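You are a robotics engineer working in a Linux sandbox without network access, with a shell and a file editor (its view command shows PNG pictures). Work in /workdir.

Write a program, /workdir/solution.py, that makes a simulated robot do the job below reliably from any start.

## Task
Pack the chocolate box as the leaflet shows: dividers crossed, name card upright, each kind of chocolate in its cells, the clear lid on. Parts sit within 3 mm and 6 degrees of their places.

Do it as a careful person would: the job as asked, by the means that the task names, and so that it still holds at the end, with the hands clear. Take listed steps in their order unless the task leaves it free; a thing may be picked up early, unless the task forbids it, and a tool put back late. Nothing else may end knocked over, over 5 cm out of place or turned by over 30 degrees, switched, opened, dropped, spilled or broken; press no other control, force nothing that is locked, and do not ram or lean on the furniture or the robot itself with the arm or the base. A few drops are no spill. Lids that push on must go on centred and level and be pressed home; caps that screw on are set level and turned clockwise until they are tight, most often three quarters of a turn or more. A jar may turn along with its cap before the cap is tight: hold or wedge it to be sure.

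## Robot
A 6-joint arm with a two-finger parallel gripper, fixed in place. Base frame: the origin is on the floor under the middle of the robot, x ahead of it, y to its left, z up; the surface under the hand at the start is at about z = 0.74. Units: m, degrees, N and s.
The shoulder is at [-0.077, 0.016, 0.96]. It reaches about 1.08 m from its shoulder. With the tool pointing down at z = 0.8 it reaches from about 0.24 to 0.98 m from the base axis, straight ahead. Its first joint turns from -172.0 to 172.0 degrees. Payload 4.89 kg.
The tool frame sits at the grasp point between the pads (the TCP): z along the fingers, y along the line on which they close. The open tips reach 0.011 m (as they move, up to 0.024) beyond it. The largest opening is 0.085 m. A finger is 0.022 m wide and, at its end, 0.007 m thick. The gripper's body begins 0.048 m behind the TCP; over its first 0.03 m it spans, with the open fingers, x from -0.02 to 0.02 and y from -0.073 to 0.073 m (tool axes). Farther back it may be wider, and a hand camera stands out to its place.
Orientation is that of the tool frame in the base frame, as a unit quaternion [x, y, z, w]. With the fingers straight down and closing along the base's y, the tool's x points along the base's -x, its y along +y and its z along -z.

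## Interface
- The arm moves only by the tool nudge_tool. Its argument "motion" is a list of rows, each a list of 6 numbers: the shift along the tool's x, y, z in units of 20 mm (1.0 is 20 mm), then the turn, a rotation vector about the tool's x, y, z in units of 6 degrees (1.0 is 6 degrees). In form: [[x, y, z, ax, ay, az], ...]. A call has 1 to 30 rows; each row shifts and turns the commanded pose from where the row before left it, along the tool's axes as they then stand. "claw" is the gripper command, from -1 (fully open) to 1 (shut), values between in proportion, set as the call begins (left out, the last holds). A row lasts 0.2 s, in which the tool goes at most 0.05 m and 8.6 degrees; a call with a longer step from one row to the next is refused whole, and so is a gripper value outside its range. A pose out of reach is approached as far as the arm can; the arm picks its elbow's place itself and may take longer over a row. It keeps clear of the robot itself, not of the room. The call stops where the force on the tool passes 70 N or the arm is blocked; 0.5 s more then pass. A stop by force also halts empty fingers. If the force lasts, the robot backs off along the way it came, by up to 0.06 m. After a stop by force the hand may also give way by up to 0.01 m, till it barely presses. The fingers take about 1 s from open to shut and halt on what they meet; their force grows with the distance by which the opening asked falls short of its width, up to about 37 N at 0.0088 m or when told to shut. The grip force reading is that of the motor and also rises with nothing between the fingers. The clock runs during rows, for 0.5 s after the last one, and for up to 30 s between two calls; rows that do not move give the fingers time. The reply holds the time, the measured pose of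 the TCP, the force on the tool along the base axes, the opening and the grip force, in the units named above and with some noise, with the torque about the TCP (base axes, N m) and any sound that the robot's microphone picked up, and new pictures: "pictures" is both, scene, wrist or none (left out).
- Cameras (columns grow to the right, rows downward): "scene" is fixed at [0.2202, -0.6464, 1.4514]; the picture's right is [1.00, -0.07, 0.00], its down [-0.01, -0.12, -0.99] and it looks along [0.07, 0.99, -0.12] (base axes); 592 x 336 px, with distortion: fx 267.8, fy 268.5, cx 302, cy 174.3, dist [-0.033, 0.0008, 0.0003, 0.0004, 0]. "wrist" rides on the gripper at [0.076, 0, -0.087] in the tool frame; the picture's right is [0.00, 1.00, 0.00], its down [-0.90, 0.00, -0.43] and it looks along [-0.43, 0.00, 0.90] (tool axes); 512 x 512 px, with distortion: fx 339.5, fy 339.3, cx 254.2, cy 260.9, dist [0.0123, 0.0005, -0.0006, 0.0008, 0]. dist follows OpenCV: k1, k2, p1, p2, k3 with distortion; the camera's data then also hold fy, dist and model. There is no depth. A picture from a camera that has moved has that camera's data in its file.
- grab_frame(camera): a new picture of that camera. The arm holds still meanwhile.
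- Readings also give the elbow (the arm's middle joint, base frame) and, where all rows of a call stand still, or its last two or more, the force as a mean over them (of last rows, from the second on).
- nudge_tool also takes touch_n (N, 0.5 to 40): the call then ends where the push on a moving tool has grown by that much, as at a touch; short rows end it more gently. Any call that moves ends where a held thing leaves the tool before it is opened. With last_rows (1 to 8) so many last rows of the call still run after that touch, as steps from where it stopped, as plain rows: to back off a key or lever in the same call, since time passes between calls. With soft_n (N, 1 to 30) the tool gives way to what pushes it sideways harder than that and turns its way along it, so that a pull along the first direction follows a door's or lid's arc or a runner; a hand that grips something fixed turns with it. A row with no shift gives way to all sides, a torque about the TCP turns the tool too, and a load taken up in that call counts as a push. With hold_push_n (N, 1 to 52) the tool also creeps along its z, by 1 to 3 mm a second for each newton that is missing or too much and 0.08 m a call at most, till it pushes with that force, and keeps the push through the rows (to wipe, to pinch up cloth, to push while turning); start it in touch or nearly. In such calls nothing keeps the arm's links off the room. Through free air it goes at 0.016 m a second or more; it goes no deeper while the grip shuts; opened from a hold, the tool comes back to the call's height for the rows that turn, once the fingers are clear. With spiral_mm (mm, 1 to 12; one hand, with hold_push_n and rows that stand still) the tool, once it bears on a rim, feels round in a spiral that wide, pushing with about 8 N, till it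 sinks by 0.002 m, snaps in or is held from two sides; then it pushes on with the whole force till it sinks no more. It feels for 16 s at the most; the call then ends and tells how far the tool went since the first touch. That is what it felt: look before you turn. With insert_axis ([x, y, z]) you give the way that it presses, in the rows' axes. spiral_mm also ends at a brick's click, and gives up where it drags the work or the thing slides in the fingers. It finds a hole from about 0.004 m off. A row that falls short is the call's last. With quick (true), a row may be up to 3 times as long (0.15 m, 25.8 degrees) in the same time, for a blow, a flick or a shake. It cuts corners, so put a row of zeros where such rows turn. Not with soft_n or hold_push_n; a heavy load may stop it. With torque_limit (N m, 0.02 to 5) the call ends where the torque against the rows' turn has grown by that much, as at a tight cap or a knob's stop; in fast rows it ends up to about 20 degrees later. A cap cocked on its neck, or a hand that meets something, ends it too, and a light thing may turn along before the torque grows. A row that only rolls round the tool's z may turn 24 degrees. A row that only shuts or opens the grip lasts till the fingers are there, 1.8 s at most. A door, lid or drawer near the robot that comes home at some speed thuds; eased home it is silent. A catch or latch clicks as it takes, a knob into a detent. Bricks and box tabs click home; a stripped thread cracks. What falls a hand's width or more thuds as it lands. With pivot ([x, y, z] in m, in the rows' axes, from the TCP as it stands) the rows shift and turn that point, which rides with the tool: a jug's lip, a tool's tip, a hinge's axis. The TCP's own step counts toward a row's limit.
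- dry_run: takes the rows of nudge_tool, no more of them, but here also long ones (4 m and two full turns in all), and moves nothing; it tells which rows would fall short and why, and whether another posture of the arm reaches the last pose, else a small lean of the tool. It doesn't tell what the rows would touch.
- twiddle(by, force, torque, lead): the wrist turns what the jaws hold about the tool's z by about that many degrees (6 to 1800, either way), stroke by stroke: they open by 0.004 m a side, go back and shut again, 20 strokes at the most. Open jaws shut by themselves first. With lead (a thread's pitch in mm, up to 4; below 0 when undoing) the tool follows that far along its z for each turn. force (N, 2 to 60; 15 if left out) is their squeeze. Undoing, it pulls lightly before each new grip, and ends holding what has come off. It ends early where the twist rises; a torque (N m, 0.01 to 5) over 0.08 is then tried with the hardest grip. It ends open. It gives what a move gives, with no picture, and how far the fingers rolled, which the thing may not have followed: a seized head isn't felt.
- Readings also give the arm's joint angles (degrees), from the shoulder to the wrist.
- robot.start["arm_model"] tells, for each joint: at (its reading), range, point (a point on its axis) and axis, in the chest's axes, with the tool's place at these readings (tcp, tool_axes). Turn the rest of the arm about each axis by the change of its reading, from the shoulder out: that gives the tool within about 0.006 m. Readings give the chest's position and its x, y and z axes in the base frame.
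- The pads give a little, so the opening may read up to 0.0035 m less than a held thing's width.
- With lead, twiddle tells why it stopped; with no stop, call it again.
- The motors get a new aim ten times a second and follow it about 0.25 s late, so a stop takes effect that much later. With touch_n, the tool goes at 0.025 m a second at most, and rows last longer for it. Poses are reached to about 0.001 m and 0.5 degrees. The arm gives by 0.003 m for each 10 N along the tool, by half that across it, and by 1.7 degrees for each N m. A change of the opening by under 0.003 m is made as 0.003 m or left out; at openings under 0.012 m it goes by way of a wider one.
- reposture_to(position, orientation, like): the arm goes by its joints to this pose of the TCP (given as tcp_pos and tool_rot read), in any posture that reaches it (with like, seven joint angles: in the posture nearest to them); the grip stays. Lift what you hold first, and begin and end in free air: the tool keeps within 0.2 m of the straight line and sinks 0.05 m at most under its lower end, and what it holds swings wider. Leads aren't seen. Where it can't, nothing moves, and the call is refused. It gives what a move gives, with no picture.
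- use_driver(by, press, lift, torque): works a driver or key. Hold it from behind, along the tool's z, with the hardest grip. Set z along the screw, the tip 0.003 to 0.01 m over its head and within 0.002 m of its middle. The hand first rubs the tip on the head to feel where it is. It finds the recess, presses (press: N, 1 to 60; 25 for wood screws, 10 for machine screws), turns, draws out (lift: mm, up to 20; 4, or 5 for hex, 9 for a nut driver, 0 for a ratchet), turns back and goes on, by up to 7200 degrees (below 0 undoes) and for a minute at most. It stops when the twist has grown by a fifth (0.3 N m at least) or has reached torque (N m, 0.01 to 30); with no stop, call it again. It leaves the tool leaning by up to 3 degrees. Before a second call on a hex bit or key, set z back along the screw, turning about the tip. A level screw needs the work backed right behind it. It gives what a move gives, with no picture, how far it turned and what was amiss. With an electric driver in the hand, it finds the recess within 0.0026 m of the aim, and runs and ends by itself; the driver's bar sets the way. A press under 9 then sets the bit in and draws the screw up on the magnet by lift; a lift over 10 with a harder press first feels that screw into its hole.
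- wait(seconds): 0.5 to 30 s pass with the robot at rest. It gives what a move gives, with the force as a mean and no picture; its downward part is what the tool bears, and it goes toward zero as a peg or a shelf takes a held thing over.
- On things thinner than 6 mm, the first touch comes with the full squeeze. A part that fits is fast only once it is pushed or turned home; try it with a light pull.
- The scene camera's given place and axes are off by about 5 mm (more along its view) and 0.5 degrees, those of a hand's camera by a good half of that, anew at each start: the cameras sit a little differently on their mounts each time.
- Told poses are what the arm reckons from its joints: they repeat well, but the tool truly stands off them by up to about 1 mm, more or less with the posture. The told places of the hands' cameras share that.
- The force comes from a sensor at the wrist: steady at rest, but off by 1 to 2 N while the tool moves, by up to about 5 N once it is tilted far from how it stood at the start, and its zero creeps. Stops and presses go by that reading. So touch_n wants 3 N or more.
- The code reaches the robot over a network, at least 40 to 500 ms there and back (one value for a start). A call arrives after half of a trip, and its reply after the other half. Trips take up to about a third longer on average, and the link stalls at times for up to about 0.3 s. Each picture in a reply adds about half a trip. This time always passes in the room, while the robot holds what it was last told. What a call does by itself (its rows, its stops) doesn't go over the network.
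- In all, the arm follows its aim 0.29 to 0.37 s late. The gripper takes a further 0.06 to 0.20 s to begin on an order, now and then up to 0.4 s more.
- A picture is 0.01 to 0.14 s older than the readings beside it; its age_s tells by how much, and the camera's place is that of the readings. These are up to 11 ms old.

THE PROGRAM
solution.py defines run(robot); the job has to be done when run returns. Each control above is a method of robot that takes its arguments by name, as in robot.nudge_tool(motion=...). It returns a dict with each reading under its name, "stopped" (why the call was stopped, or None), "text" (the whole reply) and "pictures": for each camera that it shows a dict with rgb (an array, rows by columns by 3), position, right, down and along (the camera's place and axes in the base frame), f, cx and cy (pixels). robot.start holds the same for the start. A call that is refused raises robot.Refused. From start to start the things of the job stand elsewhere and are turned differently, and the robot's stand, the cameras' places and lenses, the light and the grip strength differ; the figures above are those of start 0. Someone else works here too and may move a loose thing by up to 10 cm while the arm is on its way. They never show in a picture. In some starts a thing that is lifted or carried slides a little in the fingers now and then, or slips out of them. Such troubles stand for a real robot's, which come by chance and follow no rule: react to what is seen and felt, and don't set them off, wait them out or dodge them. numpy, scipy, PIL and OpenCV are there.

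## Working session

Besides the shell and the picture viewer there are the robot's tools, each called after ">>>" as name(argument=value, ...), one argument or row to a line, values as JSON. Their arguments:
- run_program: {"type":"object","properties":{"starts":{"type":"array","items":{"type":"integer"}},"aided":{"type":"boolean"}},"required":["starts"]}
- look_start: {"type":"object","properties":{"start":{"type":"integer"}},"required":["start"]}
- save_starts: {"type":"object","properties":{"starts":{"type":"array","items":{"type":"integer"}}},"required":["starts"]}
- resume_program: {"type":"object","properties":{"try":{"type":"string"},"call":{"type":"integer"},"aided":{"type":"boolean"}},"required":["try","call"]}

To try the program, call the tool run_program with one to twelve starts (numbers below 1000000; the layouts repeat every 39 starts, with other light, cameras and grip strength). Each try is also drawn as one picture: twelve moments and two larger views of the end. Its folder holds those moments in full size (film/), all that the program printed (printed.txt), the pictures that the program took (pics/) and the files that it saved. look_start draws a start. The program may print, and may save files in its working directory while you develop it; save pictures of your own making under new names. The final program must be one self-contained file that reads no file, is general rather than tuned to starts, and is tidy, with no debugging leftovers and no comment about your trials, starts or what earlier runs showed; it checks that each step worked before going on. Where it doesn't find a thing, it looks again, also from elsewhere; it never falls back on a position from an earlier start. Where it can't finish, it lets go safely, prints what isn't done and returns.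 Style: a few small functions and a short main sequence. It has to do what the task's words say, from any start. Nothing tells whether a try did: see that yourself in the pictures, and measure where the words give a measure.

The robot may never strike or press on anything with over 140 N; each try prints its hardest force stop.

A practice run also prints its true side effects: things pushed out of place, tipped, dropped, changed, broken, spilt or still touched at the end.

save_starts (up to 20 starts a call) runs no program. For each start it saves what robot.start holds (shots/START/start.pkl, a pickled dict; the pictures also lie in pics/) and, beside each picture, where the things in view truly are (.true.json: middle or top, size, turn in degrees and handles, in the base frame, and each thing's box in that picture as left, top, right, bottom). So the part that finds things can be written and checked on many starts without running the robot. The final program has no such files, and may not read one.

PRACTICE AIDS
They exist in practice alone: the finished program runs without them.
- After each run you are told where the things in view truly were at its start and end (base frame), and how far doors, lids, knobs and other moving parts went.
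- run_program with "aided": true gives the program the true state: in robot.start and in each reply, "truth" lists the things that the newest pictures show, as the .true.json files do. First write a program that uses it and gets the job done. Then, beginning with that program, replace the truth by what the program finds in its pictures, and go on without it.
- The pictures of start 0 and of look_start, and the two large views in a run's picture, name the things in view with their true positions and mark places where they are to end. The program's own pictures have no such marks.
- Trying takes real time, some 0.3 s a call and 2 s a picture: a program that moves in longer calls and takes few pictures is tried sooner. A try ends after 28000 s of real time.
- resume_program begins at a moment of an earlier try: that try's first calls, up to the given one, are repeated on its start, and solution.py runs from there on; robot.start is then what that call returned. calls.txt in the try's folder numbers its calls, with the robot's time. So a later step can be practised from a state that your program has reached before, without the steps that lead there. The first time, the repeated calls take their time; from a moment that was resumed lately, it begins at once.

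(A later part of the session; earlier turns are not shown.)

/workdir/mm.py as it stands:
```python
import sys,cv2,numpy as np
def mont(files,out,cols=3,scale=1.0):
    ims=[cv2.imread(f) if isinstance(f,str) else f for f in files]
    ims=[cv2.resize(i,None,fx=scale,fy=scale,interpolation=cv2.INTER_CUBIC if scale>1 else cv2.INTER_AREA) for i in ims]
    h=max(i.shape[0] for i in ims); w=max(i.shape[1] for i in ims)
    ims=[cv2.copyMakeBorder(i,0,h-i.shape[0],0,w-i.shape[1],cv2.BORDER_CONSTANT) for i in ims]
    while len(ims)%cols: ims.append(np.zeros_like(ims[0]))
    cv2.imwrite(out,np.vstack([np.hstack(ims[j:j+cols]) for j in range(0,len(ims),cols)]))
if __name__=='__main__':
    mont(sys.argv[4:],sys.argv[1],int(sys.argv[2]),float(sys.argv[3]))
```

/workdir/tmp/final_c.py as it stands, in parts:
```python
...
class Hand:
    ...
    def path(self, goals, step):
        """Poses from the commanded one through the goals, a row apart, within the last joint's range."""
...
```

>>> run_program(
  starts=[223,224,225,226,227,228,229,230,231,232,233,234],
)

```text
start 223: the program ran to its end; ended at 1051 s after 558 calls; force stops 0; side effects: none; picture: runs/047_start223/film.png
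truly, at the start (base frame, m): chocolate box middle [0.425, 0.611, 0.751], turned 4.0 degrees; long divider middle [0.196, 0.486, 0.756], turned -13.0 degrees; long divider middle [0.203, 0.517, 0.756], turned -13.0 degrees; short divider middle [0.211, 0.548, 0.756], turned -13.0 degrees; short divider middle [0.218, 0.579, 0.756], turned -13.0 degrees; short divider middle [0.226, 0.61, 0.756], turned -13.0 degrees; name card middle [0.233, 0.641, 0.764], turned -13.0 degrees; dark chocolate middle [0.665, 0.594, 0.764], turned -70.0 degrees; dark chocolate middle [0.753, 0.524, 0.764], turned -28.0 degrees; dark chocolate middle [0.464, 0.361, 0.754], turned -39.0 degrees; dark chocolate middle [0.543, 0.734, 0.754], turned -147.0 degrees; milk chocolate middle [0.561, 0.66, 0.761], turned 76.0 degrees; milk chocolate middle [0.652, 0.701, 0.755], turned -16.0 degrees; milk chocolate middle [0.839, 0.609, 0.751], turned 160.0 degrees; milk chocolate middle [0.84, 0.668, 0.751], turned -164.0 degrees; pink chocolate middle [0.495, 0.444, 0.752], turned 98.0 degrees
truly, at the end (base frame, m): chocolate box middle [0.425, 0.612, 0.751], turned 5.0 degrees; long divider middle [0.424, 0.629, 0.753], turned 5.0 degrees; long divider middle [0.427, 0.589, 0.753], turned 5.0 degrees; short divider middle [0.425, 0.609, 0.753], turned 95.0 degrees; short divider middle [0.386, 0.606, 0.753], turned 95.0 degrees; short divider middle [0.466, 0.612, 0.753], turned 95.0 degrees; name card middle [0.421, 0.674, 0.761], turned 5.0 degrees; dark chocolate middle [0.406, 0.606, 0.759], turned -4.0 degrees; dark chocolate middle [0.362, 0.642, 0.759], turned 19.0 degrees; dark chocolate middle [0.488, 0.573, 0.759], turned -62.0 degrees; dark chocolate middle [0.445, 0.61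, 0.759], turned 175.0 degrees; milk chocolate middle [0.443, 0.65, 0.756], turned 95.0 degrees; milk chocolate middle [0.366, 0.603, 0.756], turned 4.0 degrees; milk chocolate middle [0.409, 0.568, 0.756], turned 93.0 degrees; milk chocolate middle [0.486, 0.613, 0.756], turned 95.0 degrees; pink chocolate middle [0.483, 0.653, 0.757], turned 159.0 degrees
Trying again: the white chocolate has moved
The box is packed.

start 224: the program ran to its end; ended at 1127 s after 540 calls; force stops 0; side effects: none; picture: runs/047_start224/film.png
truly, at the start (base frame, m): chocolate box middle [0.325, 0.595, 0.751], turned 96.0 degrees; long divider middle [0.138, 0.46, 0.756], turned 8.0 degrees; long divider middle [0.134, 0.492, 0.756], turned 8.0 degrees; short divider middle [0.129, 0.523, 0.756], turned 8.0 degrees; short divider middle [0.124, 0.555, 0.756], turned 8.0 degrees; short divider middle [0.12, 0.587, 0.756], turned 8.0 degrees; name card middle [0.115, 0.618, 0.764], turned 8.0 degrees; dark chocolate middle [0.517, 0.824, 0.754], turned 33.0 degrees; dark chocolate middle [0.536, 0.571, 0.764], turned -129.0 degrees; dark chocolate middle [0.445, 0.498, 0.754], turned -51.0 degrees; dark chocolate middle [0.713, 0.496, 0.754], turned 87.0 degrees; milk chocolate middle [0.665, 0.616, 0.761], turned -36.0 degrees; milk chocolate middle [0.486, 0.771, 0.751], turned -179.0 degrees; milk chocolate middle [0.364, 0.438, 0.751], turned -160.0 degrees; milk chocolate middle [0.615, 0.759, 0.751], turned -7.0 degrees; pink chocolate middle [0.64, 0.568, 0.762], turned 6.0 degrees
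truly, at the end (base frame, m): chocolate box middle [0.327, 0.597, 0.751], turned 96.0 degrees; long divider middle [0.312, 0.595, 0.753], turned 96.0 degrees; long divider middle [0.352, 0.599, 0.753], turned 96.0 degrees; short divider middle [0.332, 0.597, 0.753], turned 6.0 degrees; short divider middle [0.336, 0.558, 0.753], turned 5.0 degrees; short divider middle [0.328, 0.637, 0.753], turned 6.0 degrees; name card middle [0.266, 0.591, 0.761], turned 95.0 degrees; dark chocolate middle [0.329, 0.617, 0.759], turned 69.0 degrees; dark chocolate middle [0.364, 0.66, 0.759], turned -76.0 degrees; dark chocolate middle [0.333, 0.578, 0.759], turned -93.0 degrees; dark chocolate middle [0.297, 0.534, 0.759], turned 81.0 degrees; milk chocolate middle [0.325, 0.658, 0.756], turned 5.0 degrees; milk chocolate middle [0.337, 0.538, 0.756], turned 96.0 degrees; milk chocolate middle [0.29, 0.614, 0.756], turned -175.0 degrees; milk chocolate middle [0.372, 0.581, 0.756], turned -85.0 degrees; pink chocolate middle [0.285, 0.654, 0.757], turned 33.0 degrees
The box is packed.

start 225: the program ran to its end; ended at 1015 s after 537 calls; force stops 0; side effects: none; picture: runs/047_start225/film.png
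truly, at the start (base frame, m): chocolate box middle [0.42, 0.604, 0.751], turned 0.0 degrees; long divider middle [0.195, 0.425, 0.756], turned -4.0 degrees; long divider middle [0.197, 0.457, 0.756], turned -4.0 degrees; short divider middle [0.199, 0.489, 0.756], turned -4.0 degrees; short divider middle [0.201, 0.52, 0.756], turned -4.0 degrees; short divider middle [0.203, 0.552, 0.756], turned -4.0 degrees; name card middle [0.205, 0.584, 0.764], turned -4.0 degrees; dark chocolate middle [0.676, 0.461, 0.754], turned -55.0 degrees; dark chocolate middle [0.429, 0.402, 0.754], turned -14.0 degrees; dark chocolate middle [0.577, 0.404, 0.754], turned 89.0 degrees; dark chocolate middle [0.83, 0.501, 0.754], turned 9.0 degrees; milk chocolate middle [0.282, 0.673, 0.751], turned 108.0 degrees; milk chocolate middle [0.489, 0.488, 0.751], turned 85.0 degrees; milk chocolate middle [0.736, 0.616, 0.761], turned -89.0 degrees; milk chocolate middle [0.78, 0.734, 0.751], turned 147.0 degrees; pink chocolate middle [0.347, 0.462, 0.752], turned 130.0 degrees
truly, at the end (base frame, m): chocolate box middle [0.421, 0.603, 0.751], turned -1.0 degrees; long divider middle [0.421, 0.619, 0.753], turned -1.0 degrees; long divider middle [0.421, 0.579, 0.753], turned -1.0 degrees; short divider middle [0.421, 0.599, 0.753], turned 90.0 degrees; short divider middle [0.381, 0.6, 0.753], turned 90.0 degrees; short divider middle [0.461, 0.598, 0.753], turned 90.0 degrees; name card middle [0.422, 0.665, 0.761], turned -1.0 degrees; dark chocolate middle [0.441, 0.599, 0.759], turned -83.0 degrees; dark chocolate middle [0.481, 0.558, 0.759], turned -45.0 degrees; dark chocolate middle [0.4, 0.6, 0.759], turned 150.0 degrees; dark chocolate middle [0.361, 0.64, 0.759],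 turned 52.0 degrees; milk chocolate middle [0.361, 0.6, 0.756], turned 180.0 degrees; milk chocolate middle [0.441, 0.64, 0.756], turned 179.0 degrees; milk chocolate middle [0.4, 0.56, 0.756], turned 0.0 degrees; milk chocolate middle [0.481, 0.599, 0.756], turned 87.0 degrees; pink chocolate middle [0.481, 0.639, 0.757], turned 172.0 degrees
The box is packed.

start 226: the program ran to its end; ended at 1202 s after 654 calls; force stops 0; side effects: none; picture: runs/047_start226/film.png
truly, at the start (base frame, m): chocolate box middle [0.432, 0.608, 0.751], turned 1.0 degrees; long divider middle [0.178, 0.584, 0.756], turned -23.0 degrees; long divider middle [0.19, 0.614, 0.756], turned -23.0 degrees; short divider middle [0.203, 0.643, 0.756], turned -23.0 degrees; short divider middle [0.215, 0.673, 0.756], turned -23.0 degrees; short divider middle [0.227, 0.702, 0.756], turned -23.0 degrees; name card middle [0.24, 0.732, 0.764], turned -23.0 degrees; dark chocolate middle [0.566, 0.783, 0.754], turned 149.0 degrees; dark chocolate middle [0.463, 0.407, 0.754], turned 44.0 degrees; dark chocolate middle [0.662, 0.318, 0.754], turned 68.0 degrees; dark chocolate middle [0.552, 0.387, 0.754], turned -113.0 degrees; milk chocolate middle [0.811, 0.61, 0.751], turned 139.0 degrees; milk chocolate middle [0.538, 0.46, 0.751], turned -94.0 degrees; milk chocolate middle [0.806, 0.737, 0.751], turned 148.0 degrees; milk chocolate middle [0.701, 0.736, 0.751], turned -133.0 degrees; pink chocolate middle [0.456, 0.481, 0.752], turned 114.0 degrees
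truly, at the end (base frame, m): chocolate box middle [0.433, 0.611, 0.751], turned 1.0 degrees; long divider middle [0.432, 0.628, 0.753], turned 1.0 degrees; long divider middle [0.433, 0.588, 0.753], turned 1.0 degrees; short divider middle [0.433, 0.608, 0.753], turned 91.0 degrees; short divider middle [0.392, 0.607, 0.753], turned 91.0 degrees; short divider middle [0.472, 0.609, 0.753], turned 91.0 degrees; name card middle [0.432, 0.674, 0.761], turned 1.0 degrees; dark chocolate middle [0.453, 0.608, 0.759], turned 102.0 degrees; dark chocolate middle [0.412, 0.607, 0.759], turned 103.0 degrees; dark chocolate middle [0.494, 0.569, 0.759], turned 54.0 degrees; dark chocolate middle [0.371, 0.646, 0.759], turned -67.0 degrees; milk chocolate middle [0.373, 0.605, 0.756], turned -178.0 degrees; milk chocolate middle [0.414, 0.567, 0.756], turned 1.0 degrees; milk chocolate middle [0.493, 0.609, 0.756], turned 91.0 degrees; milk chocolate middle [0.452, 0.647, 0.756], turned -88.0 degrees; pink chocolate middle [0.373, 0.567, 0.757], turned 129.0 degrees
Trying again: it slipped out of the fingers
Trying again: it slipped out of the fingers
Trying again: it slipped out of the fingers
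Trying again: it slipped out of the fingers
The box is packed.

start 227: the program ran to its end; ended at 1135 s after 505 calls; force stops 0; side effects: none; picture: runs/047_start227/film.png
truly, at the start (base frame, m): chocolate box middle [0.282, 0.599, 0.751], turned -3.0 degrees; long divider middle [0.093, 0.462, 0.756], turned 15.0 degrees; long divider middle [0.085, 0.493, 0.756], turned 15.0 degrees; short divider middle [0.076, 0.524, 0.756], turned 15.0 degrees; short divider middle [0.068, 0.555, 0.756], turned 15.0 degrees; short divider middle [0.06, 0.586, 0.756], turned 15.0 degrees; name card middle [0.052, 0.617, 0.764], turned 15.0 degrees; dark chocolate middle [0.516, 0.744, 0.754], turned 125.0 degrees; dark chocolate middle [0.368, 0.753, 0.754], turned -139.0 degrees; dark chocolate middle [0.62, 0.743, 0.754], turned -107.0 degrees; dark chocolate middle [0.277, 0.475, 0.754], turned -69.0 degrees; milk chocolate middle [0.665, 0.496, 0.751], turned 68.0 degrees; milk chocolate middle [0.454, 0.737, 0.751], turned -68.0 degrees; milk chocolate middle [0.402, 0.455, 0.751], turned 2.0 degrees; milk chocolate middle [0.451, 0.382, 0.751], turned -34.0 degrees; pink chocolate middle [0.453, 0.551, 0.762], turned 28.0 degrees
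truly, at the end (base frame, m): chocolate box middle [0.283, 0.602, 0.751], turned -3.0 degrees; long divider middle [0.283, 0.618, 0.753], turned -3.0 degrees; long divider middle [0.281, 0.578, 0.753], turned -3.0 degrees; short divider middle [0.283, 0.598, 0.753], turned 87.0 degrees; short divider middle [0.242, 0.6, 0.753], turned 87.0 degrees; short divider middle [0.322, 0.596, 0.753], turned 87.0 degrees; name card middle [0.286, 0.664, 0.761], turned -3.0 degrees; dark chocolate middle [0.34, 0.554, 0.759], turned 60.0 degrees; dark chocolate middle [0.225, 0.641, 0.759], turned -127.0 degrees; dark chocolate middle [0.303, 0.595, 0.759], turned -156.0 degrees; dark chocolate middle [0.262, 0.598, 0.759], turned -29.0 degrees; milk chocolate middle [0.342, 0.594, 0.756], turned 89.0 degrees; milk chocolate middle [0.26, 0.558, 0.756], turned -94.0 degrees; milk chocolate middle [0.304, 0.636, 0.756], turned 87.0 degrees; milk chocolate middle [0.223, 0.601, 0.756], turned -3.0 degrees; pink chocolate middle [0.344, 0.634, 0.757], turned 70.0 degrees
The box is packed.

start 228: the program ran to its end; ended at 1548 s after 798 calls; force stops 0; side effects: none; picture: runs/047_start228/film.png
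truly, at the start (base frame, m): chocolate box middle [0.32, 0.616, 0.751], turned 0.0 degrees; long divider middle [0.121, 0.548, 0.756], turned 25.0 degrees; long divider middle [0.108, 0.577, 0.756], turned 25.0 degrees; short divider middle [0.094, 0.606, 0.756], turned 25.0 degrees; short divider middle [0.081, 0.635, 0.756], turned 25.0 degrees; short divider middle [0.068, 0.664, 0.756], turned 25.0 degrees; name card middle [0.054, 0.693, 0.764], turned 25.0 degrees; dark chocolate middle [0.628, 0.745, 0.754], turned 133.0 degrees; dark chocolate middle [0.547, 0.745, 0.754], turned 165.0 degrees; dark chocolate middle [0.569, 0.717, 0.753], turned 1.0 degrees; dark chocolate middle [0.417, 0.468, 0.754], turned 81.0 degrees; milk chocolate middle [0.361, 0.418, 0.751], turned 120.0 degrees; milk chocolate middle [0.6, 0.499, 0.755], turned -156.0 degrees; milk chocolate middle [0.579, 0.548, 0.761], turned 169.0 degrees; milk chocolate middle [0.581, 0.378, 0.751], turned -145.0 degrees; pink chocolate middle [0.22, 0.475, 0.752], turned 68.0 degrees
truly, at the end (base frame, m): chocolate box middle [0.318, 0.619, 0.751], turned 1.0 degrees; long divider middle [0.318, 0.635, 0.753], turned 1.0 degrees; long divider middle [0.318, 0.595, 0.753], turned -179.0 degrees; short divider middle [0.319, 0.616, 0.753], turned 91.0 degrees; short divider middle [0.278, 0.615, 0.753], turned 91.0 degrees; short divider middle [0.358, 0.616, 0.753], turned 91.0 degrees; name card middle [0.317, 0.681, 0.761], turned 0.0 degrees; dark chocolate middle [0.258, 0.655, 0.759], turned 162.0 degrees; dark chocolate middle [0.339, 0.615, 0.759], turned 76.0 degrees; dark chocolate middle [0.38, 0.576, 0.759], turned 25.0 degrees; dark chocolate middle [0.299, 0.614, 0.759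], turned 127.0 degrees; milk chocolate middle [0.258, 0.614, 0.756], turned -179.0 degrees; milk chocolate middle [0.299, 0.575, 0.756], turned 1.0 degrees; milk chocolate middle [0.378, 0.615, 0.756], turned -179.0 degrees; milk chocolate middle [0.338, 0.655, 0.756], turned -90.0 degrees; pink chocolate middle [0.258, 0.574, 0.757], turned 69.0 degrees
Trying again: it slipped out of the fingers
Trying again: it slipped out of the fingers
Trying again: no pink chocolate is where one seemed to be
Trying again: it slipped out of the fingers
Trying again: it slipped out of the fingers
The box is packed.

start 229: the program ran to its end; ended at 994 s after 499 calls; force stops 0; side effects: none; picture: runs/047_start229/film.png
truly, at the start (base frame, m): chocolate box middle [0.781, 0.021, 0.751], turned -90.0 degrees; long divider middle [0.782, 0.317, 0.756], turned -119.0 degrees; long divider middle [0.81, 0.302, 0.756], turned -119.0 degrees; short divider middle [0.838, 0.287, 0.756], turned -119.0 degrees; short divider middle [0.866, 0.271, 0.756], turned -119.0 degrees; short divider middle [0.894, 0.256, 0.756], turned -119.0 degrees; name card middle [0.922, 0.241, 0.764], turned -119.0 degrees; dark chocolate middle [0.862, -0.127, 0.764], turned -99.0 degrees; dark chocolate middle [0.795, -0.419, 0.754], turned -94.0 degrees; dark chocolate middle [0.648, 0.112, 0.754], turned -59.0 degrees; dark chocolate middle [0.686, -0.309, 0.754], turned -139.0 degrees; milk chocolate middle [0.973, -0.088, 0.751], turned -21.0 degrees; milk chocolate middle [0.864, -0.262, 0.761], turned -85.0 degrees; milk chocolate middle [0.767, -0.295, 0.761], turned 139.0 degrees; milk chocolate middle [0.656, -0.06, 0.751], turned -40.0 degrees; pink chocolate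 middle [0.952, -0.269, 0.752], turned 77.0 degrees
truly, at the end (base frame, m): chocolate box middle [0.783, 0.021, 0.751], turned -90.0 degrees; long divider middle [0.8, 0.021, 0.753], turned 90.0 degrees; long divider middle [0.76, 0.021, 0.753], turned 90.0 degrees; short divider middle [0.78, 0.021, 0.753], turned -179.0 degrees; short divider middle [0.78, 0.061, 0.753], turned -179.0 degrees; short divider middle [0.78, -0.019, 0.753], turned -179.0 degrees; name card middle [0.845, 0.021, 0.761], turned -90.0 degrees; dark chocolate middle [0.78, 0.001, 0.759], turned -171.0 degrees; dark chocolate middle [0.818, 0.081, 0.759], turned -46.0 degrees; dark chocolate middle [0.74, -0.039, 0.759], turned -152.0 degrees; dark chocolate middle [0.779, 0.041, 0.759], turned -109.0 degrees; milk chocolate middle [0.739, 0.041, 0.756], turned 0.0 degrees; milk chocolate middle [0.78, -0.039, 0.756], turned -91.0 degrees; milk chocolate middle [0.819, 0.001, 0.756], turned -179.0 degrees; milk chocolate middle [0.779, 0.081, 0.756], turned 2.0 degrees; pink chocolate middle [0.739, 0.081, 0.757], turned 107.0 degrees
The box is packed.

start 230: the program ran to its end; ended at 1082 s after 556 calls; force stops 0; side effects: none; picture: runs/047_start230/film.png
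truly, at the start (base frame, m): chocolate box middle [0.457, 0.6, 0.751], turned -8.0 degrees; long divider middle [0.188, 0.511, 0.756], turned -16.0 degrees; long divider middle [0.196, 0.542, 0.756], turned -16.0 degrees; short divider middle [0.205, 0.572, 0.756], turned -16.0 degrees; short divider middle [0.214, 0.603, 0.756], turned -16.0 degrees; short divider middle [0.222, 0.634, 0.756], turned -16.0 degrees; name card middle [0.231, 0.665, 0.764], turned -16.0 degrees; dark chocolate middle [0.42, 0.374, 0.754], turned -40.0 degrees; dark chocolate middle [0.519, 0.387, 0.754], turned -120.0 degrees; dark chocolate middle [0.666, 0.736, 0.754], turned -149.0 degrees; dark chocolate middle [0.615, 0.646, 0.764], turned 20.0 degrees; milk chocolate middle [0.715, 0.598, 0.761], turned -24.0 degrees; milk chocolate middle [0.605, 0.714, 0.751], turned 172.0 degrees; milk chocolate middle [0.521, 0.483, 0.751], turned 39.0 degrees; milk chocolate middle [0.857, 0.62, 0.751], turned -87.0 degrees; pink chocolate middle [0.623, 0.415, 0.752], turned -161.0 degrees
truly, at the end (base frame, m): chocolate box middle [0.457, 0.601, 0.751], turned -8.0 degrees; long divider middle [0.459, 0.617, 0.753], turned -8.0 degrees; long divider middle [0.454, 0.578, 0.753], turned -8.0 degrees; short divider middle [0.456, 0.598, 0.753], turned 82.0 degrees; short divider middle [0.417, 0.603, 0.753], turned 82.0 degrees; short divider middle [0.496, 0.592, 0.753], turned 82.0 degrees; name card middle [0.466, 0.662, 0.761], turned -8.0 degrees; dark chocolate middle [0.511, 0.549, 0.759], turned -77.0 degrees; dark chocolate middle [0.477, 0.594, 0.759], turned -160.0 degrees; dark chocolate middle [0.437, 0.599, 0.759], turned -109.0 degrees; dark chocolate middle [0.402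, 0.645, 0.759], turned 41.0 degrees; milk chocolate middle [0.515, 0.589, 0.756], turned -8.0 degrees; milk chocolate middle [0.481, 0.634, 0.756], turned 172.0 degrees; milk chocolate middle [0.397, 0.606, 0.756], turned 82.0 degrees; milk chocolate middle [0.431, 0.561, 0.756], turned -8.0 degrees; pink chocolate middle [0.521, 0.628, 0.757], turned -107.0 degrees
Trying again: no milk chocolate is where one seemed to be
The box is packed.

start 231: the program ran to its end; ended at 1089 s after 514 calls; force stops 0; side effects: none; picture: runs/047_start231/film.png
truly, at the start (base frame, m): chocolate box middle [0.42, 0.604, 0.751], turned 0.0 degrees; long divider middle [0.238, 0.43, 0.756], turned 3.0 degrees; long divider middle [0.236, 0.462, 0.756], turned 3.0 degrees; short divider middle [0.234, 0.494, 0.756], turned 3.0 degrees; short divider middle [0.232, 0.526, 0.756], turned 3.0 degrees; short divider middle [0.231, 0.558, 0.756], turned 3.0 degrees; name card middle [0.229, 0.59, 0.764], turned 3.0 degrees; dark chocolate middle [0.352, 0.473, 0.754], turned 112.0 degrees; dark chocolate middle [0.528, 0.433, 0.754], turned -5.0 degrees; dark chocolate middle [0.678, 0.533, 0.764], turned -141.0 degrees; milk chocolate middle [0.731, 0.579, 0.761], turned -102.0 degrees; milk chocolate middle [0.492, 0.778, 0.751], turned 43.0 degrees; milk chocolate middle [0.576, 0.754, 0.751], turned -86.0 degrees; milk chocolate middle [0.856, 0.547, 0.751], turned 32.0 degrees; pink chocolate middle [0.8, 0.584, 0.752], turned -118.0 degrees; pink chocolate middle [0.461, 0.46, 0.752], turned 109.0 degrees
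truly, at the end (base frame, m): chocolate box middle [0.421, 0.605, 0.751], turned 0.0 degrees; long divider middle [0.422, 0.622, 0.753], turned 0.0 degrees; long divider middle [0.422, 0.582, 0.753], turned 0.0 degrees; short divider middle [0.422, 0.602, 0.753], turned 90.0 degrees; short divider middle [0.382, 0.602, 0.753], turned 90.0 degrees; short divider middle [0.462, 0.602, 0.753], turned 90.0 degrees; name card middle [0.421, 0.667, 0.761], turned 0.0 degrees; dark chocolate middle [0.361, 0.641, 0.759], turned 140.0 degrees; dark chocolate middle [0.481, 0.561, 0.759], turned -162.0 degrees; dark chocolate middle [0.402, 0.601, 0.759], turned 55.0 degrees; dark chocolate middle [0.442, 0.601, 0.759], turned -171.0 degrees; milk chocolate middle [0.402, 0.561, 0.756], turned -90.0 degrees; milk chocolate middle [0.482, 0.602, 0.756], turned -89.0 degrees; milk chocolate middle [0.442, 0.641, 0.756], turned -89.0 degrees; milk chocolate middle [0.362, 0.601, 0.756], turned 90.0 degrees; pink chocolate middle [0.362, 0.562, 0.757], turned -91.0 degrees
Trying again: no milk chocolate is where one seemed to be
The box is packed.

start 232: the program ran to its end; ended at 913 s after 493 calls; force stops 0; side effects: none; picture: runs/047_start232/film.png
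truly, at the start (base frame, m): chocolate box middle [0.315, 0.607, 0.751], turned 5.0 degrees; long divider middle [0.079, 0.527, 0.756], turned 15.0 degrees; long divider middle [0.071, 0.558, 0.756], turned 15.0 degrees; short divider middle [0.063, 0.589, 0.756], turned 15.0 degrees; short divider middle [0.055, 0.62, 0.756], turned 15.0 degrees; short divider middle [0.047, 0.651, 0.756], turned 15.0 degrees; name card middle [0.038, 0.682, 0.764], turned 15.0 degrees; dark chocolate middle [0.244, 0.445, 0.754], turned 19.0 degrees; dark chocolate middle [0.58, 0.602, 0.764], turned -112.0 degrees; dark chocolate middle [0.702, 0.671, 0.754], turned -5.0 degrees; dark chocolate middle [0.671, 0.354, 0.754], turned -55.0 degrees; milk chocolate middle [0.454, 0.568, 0.761], turned -171.0 degrees; milk chocolate middle [0.447, 0.523, 0.761], turned 3.0 degrees; milk chocolate middle [0.401, 0.389, 0.751], turned -109.0 degrees; milk chocolate middle [0.298, 0.433, 0.751], turned -128.0 degrees; pink chocolate middle [0.52, 0.398, 0.752], turned 40.0 degrees
truly, at the end (base frame, m): chocolate box middle [0.316, 0.608, 0.751], turned 5.0 degrees; long divider middle [0.315, 0.624, 0.753], turned 6.0 degrees; long divider middle [0.319, 0.585, 0.753], turned 6.0 degrees; short divider middle [0.317, 0.605, 0.753], turned 95.0 degrees; short divider middle [0.277, 0.601, 0.753], turned 95.0 degrees; short divider middle [0.357, 0.608, 0.753], turned 95.0 degrees; name card middle [0.311, 0.67, 0.761], turned 6.0 degrees; dark chocolate middle [0.38, 0.57, 0.759], turned -21.0 degrees; dark chocolate middle [0.297, 0.603, 0.759], turned -59.0 degrees; dark chocolate middle [0.254, 0.639, 0.759], turned 33.0 degrees; dark chocolate middle [0.336, 0.607, 0.759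], turned -64.0 degrees; milk chocolate middle [0.301, 0.562, 0.756], turned -85.0 degrees; milk chocolate middle [0.377, 0.61, 0.756], turned 96.0 degrees; milk chocolate middle [0.334, 0.646, 0.756], turned -84.0 degrees; milk chocolate middle [0.258, 0.599, 0.756], turned -85.0 degrees; pink chocolate middle [0.373, 0.65, 0.757], turned 104.0 degrees
The box is packed.

start 233: the program ran to its end; ended at 1305 s after 615 calls; force stops 0; side effects: none; picture: runs/047_start233/film.png
truly, at the start (base frame, m): chocolate box middle [0.37, 0.604, 0.751], turned 0.0 degrees; long divider middle [0.155, 0.546, 0.756], turned 6.0 degrees; long divider middle [0.152, 0.578, 0.756], turned 6.0 degrees; short divider middle [0.148, 0.61, 0.756], turned 6.0 degrees; short divider middle [0.145, 0.642, 0.756], turned 6.0 degrees; short divider middle [0.141, 0.674, 0.756], turned 6.0 degrees; name card middle [0.138, 0.705, 0.764], turned 6.0 degrees; dark chocolate middle [0.212, 0.457, 0.754], turned -29.0 degrees; dark chocolate middle [0.506, 0.641, 0.764], turned 89.0 degrees; dark chocolate middle [0.619, 0.756, 0.754], turned -175.0 degrees; dark chocolate middle [0.526, 0.752, 0.754], turned -75.0 degrees; milk chocolate middle [0.271, 0.741, 0.751], turned -84.0 degrees; milk chocolate middle [0.551, 0.651, 0.761], turned 53.0 degrees; milk chocolate middle [0.34, 0.456, 0.751], turned 105.0 degrees; milk chocolate middle [0.528, 0.368, 0.751], turned 169.0 degrees; pink chocolate middle [0.271, 0.49, 0.752], turned 142.0 degrees
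truly, at the end (base frame, m): chocolate box middle [0.369, 0.603, 0.751], turned 0.0 degrees; long divider middle [0.37, 0.619, 0.753], turned -180.0 degrees; long divider middle [0.37, 0.579, 0.753], turned 0.0 degrees; short divider middle [0.369, 0.599, 0.753], turned 90.0 degrees; short divider middle [0.33, 0.599, 0.753], turned 90.0 degrees; short divider middle [0.41, 0.6, 0.753], turned 90.0 degrees; name card middle [0.368, 0.665, 0.761], turned 0.0 degrees; dark chocolate middle [0.349, 0.599, 0.759], turned 2.0 degrees; dark chocolate middle [0.389, 0.599, 0.759], turned 46.0 degrees; dark chocolate middle [0.429, 0.559, 0.759], turned 137.0 degrees; dark chocolate middle [0.31, 0.639, 0.759], turned -60.0 degrees; milk chocolate middle [0.429, 0.6, 0.756], turned -89.0 degrees; milk chocolate middle [0.349, 0.559, 0.756], turned 90.0 degrees; milk chocolate middle [0.31, 0.599, 0.756], turned -180.0 degrees; milk chocolate middle [0.389, 0.639, 0.756], turned -90.0 degrees; pink chocolate middle [0.43, 0.639, 0.757], turned -171.0 degrees
Trying again: it slipped out of the fingers
Trying again: no white chocolate is where one seemed to be
Trying again: the lid does not go down
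The box is packed.

start 234: the program ran to its end; ended at 1319 s after 639 calls; force stops 0; side effects: none; picture: runs/047_start234/film.png
truly, at the start (base frame, m): chocolate box middle [0.394, 0.652, 0.751], turned -10.0 degrees; long divider middle [0.177, 0.687, 0.756], turned -12.0 degrees; long divider middle [0.184, 0.718, 0.756], turned -12.0 degrees; short divider middle [0.19, 0.75, 0.756], turned -12.0 degrees; short divider middle [0.197, 0.781, 0.756], turned -12.0 degrees; short divider middle [0.203, 0.812, 0.756], turned -12.0 degrees; name card middle [0.21, 0.843, 0.764], turned -12.0 degrees; dark chocolate middle [0.374, 0.42, 0.754], turned -148.0 degrees; dark chocolate middle [0.659, 0.638, 0.764], turned 39.0 degrees; dark chocolate middle [0.725, 0.485, 0.754], turned 144.0 degrees; dark chocolate middle [0.558, 0.807, 0.754], turned -166.0 degrees; milk chocolate middle [0.695, 0.768, 0.751], turned 81.0 degrees; milk chocolate middle [0.578, 0.445, 0.751], turned 3.0 degrees; milk chocolate middle [0.507, 0.473, 0.751], turned 3.0 degrees; milk chocolate middle [0.359, 0.521, 0.751], turned -158.0 degrees; pink chocolate middle [0.72, 0.641, 0.762], turned 102.0 degrees
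truly, at the end (base frame, m): chocolate box middle [0.397, 0.658, 0.751], turned -10.0 degrees; long divider middle [0.399, 0.675, 0.753], turned -10.0 degrees; long divider middle [0.392, 0.635, 0.753], turned -10.0 degrees; short divider middle [0.396, 0.655, 0.753], turned 80.0 degrees; short divider middle [0.357, 0.662, 0.753], turned 80.0 degrees; short divider middle [0.435, 0.649, 0.753], turned 80.0 degrees; name card middle [0.407, 0.72, 0.761], turned -10.0 degrees; dark chocolate middle [0.449, 0.606, 0.759], turned 160.0 degrees; dark chocolate middle [0.376, 0.658, 0.759], turned 73.0 degrees; dark chocolate middle [0.343, 0.704, 0.759], turned -178.0 degrees; dark chocolate middle [0.415, 0.652, 0.759], turned 125.0 degrees; milk chocolate middle [0.371, 0.62, 0.756], turned 82.0 degrees; milk chocolate middle [0.423, 0.691, 0.756], turned 82.0 degrees; milk chocolate middle [0.337, 0.665, 0.756], turned 80.0 degrees; milk chocolate middle [0.456, 0.645, 0.756], turned -100.0 degrees; pink chocolate middle [0.33, 0.625, 0.757], turned -139.0 degrees
The box is packed.
```

```bash
cd /workdir && export PYTHONPATH=$PYTHONPATH:.:tmp; cat jv.py; python - <<'EOF'
import glob,os,cv2
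from mm import mont
ims=[]
for s in range(223,235):
    F=sorted(glob.glob(f'/workdir/runs/047_start{s}/pics/*_wrist.png'),key=lambda f:int(os.path.basename(f).split('_')[0]))
    for f in (F[-9],F[-2]):
        im=cv2.imread(f)[60:420,76:436].copy(); cv2.putText(im,f'{s} {os.path.basename(f)[:3]}',(4,16),0,.55,(0,255,255),1); ims.append(im)
mont(ims,'/workdir/tmp/m.png',6,.8)
EOF
```

```text
# views from a run's json files (no dev meta): python jv.py RUN cols scale first last [step]
from dv import *
import json
CAM=pose((0.076,0,-0.087)); CAM[:3,:3]=np.array([[0,1,0],[-.9,0,-.43],[-.43,0,.9]]).T; CAM[:3,:3]=Rotation.from_matrix(CAM[:3,:3]).as_matrix()
def files(run): return sorted(glob.glob(rd(run)+'/pics/*_wrist.png'),key=lambda f:int(os.path.basename(f).split('_')[0]))
def num(f): return int(os.path.basename(f).split('_')[0])
def J(run,n,mount=np.eye(4),width=.085):
    f=[x for x in files(run) if num(x)==n][0]; pic=json.load(open(f[:-3]+'json')); rgb=cv2.imread(f)[...,::-1]
    v=View(dict(pic,rgb=rgb),mount); v=View(dict(pic,rgb=rgb),mount,v.told@inv(CAM),width); v.bgr=rgb[...,::-1].copy(); v.n=n; v.by=''; return v
if __name__=='__main__':
    run=sys.argv[1]; a,b=int(sys.argv[4]),int(sys.argv[5]); st=int(sys.argv[6]) if len(sys.argv)>6 else 1
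    mont([lab(J(run,num(f))) for f in files(run) if a<=num(f)<=b][::st],'/workdir/tmp/m.png',int(sys.argv[2]),float(sys.argv[3]))
```

View /workdir/tmp/m.png

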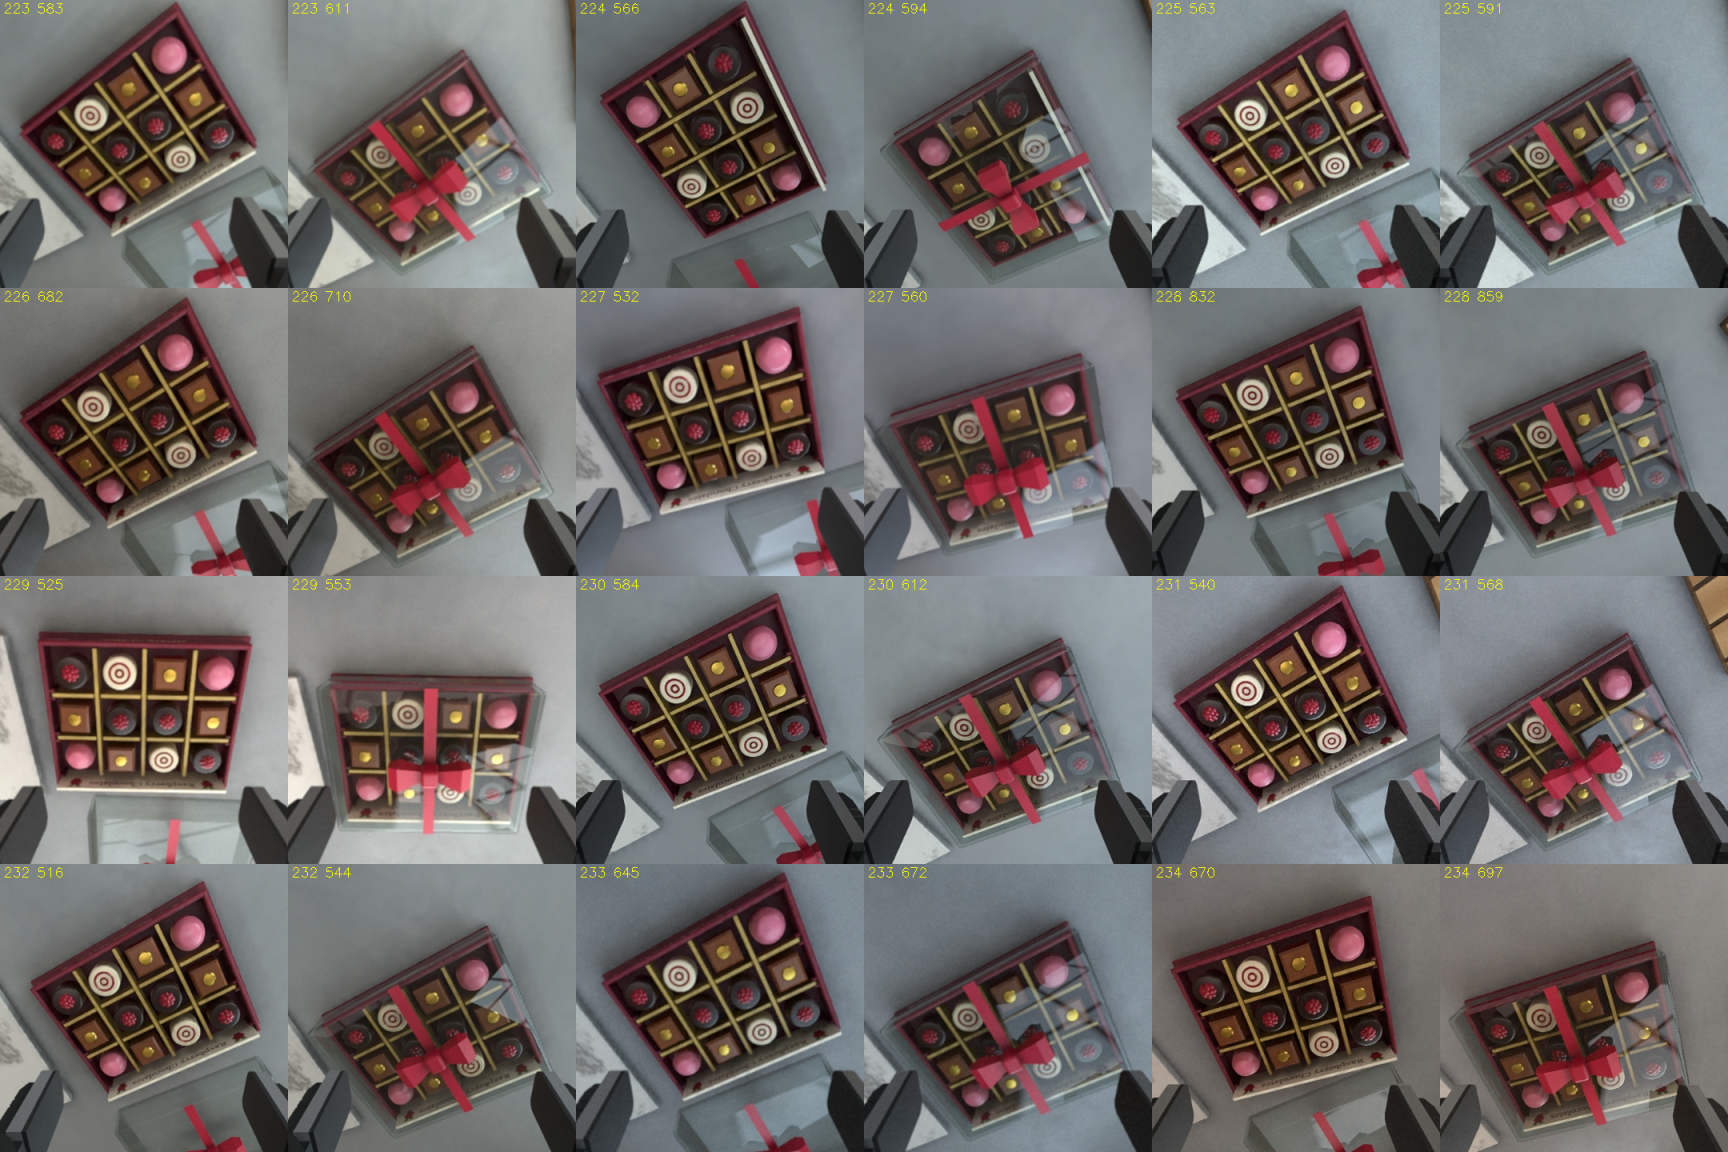

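```bash
cd /workdir && export PYTHONPATH=$PYTHONPATH:.:tmp; ls runs/047_start233 runs/047_start233/film; ls runs/047_start233/pics | grep png | tail -32 | tr '\n' ' '; python jv.py 047_start233 5 0.65 585 648
```

```text
runs/047_start233:
calls.txt
film
film.png
pics
printed.txt
solution.py

runs/047_start233/film:
00_0s.png
01_48s.png
02_100s.png
03_145s.png
04_210s.png
05_328s.png
06_454s.png
07_693s.png
08_812s.png
09_951s.png
10_1171s.png
11_1305s.png
538_wrist.png 540_wrist.png 544_wrist.png 552_wrist.png 561_wrist.png 563_wrist.png 565_wrist.png 569_wrist.png 576_wrist.png 586_wrist.png 588_wrist.png 590_wrist.png 594_wrist.png 596_wrist.png 601_wrist.png 603_wrist.png 630_wrist.png 632_wrist.png 634_wrist.png 636_wrist.png 638_wrist.png 640_wrist.png 643_wrist.png 645_wrist.png 647_wrist.png 651_wrist.png 653_wrist.png 658_wrist.png 660_wrist.png 670_wrist.png 672_wrist.png 675_wrist.png 
```

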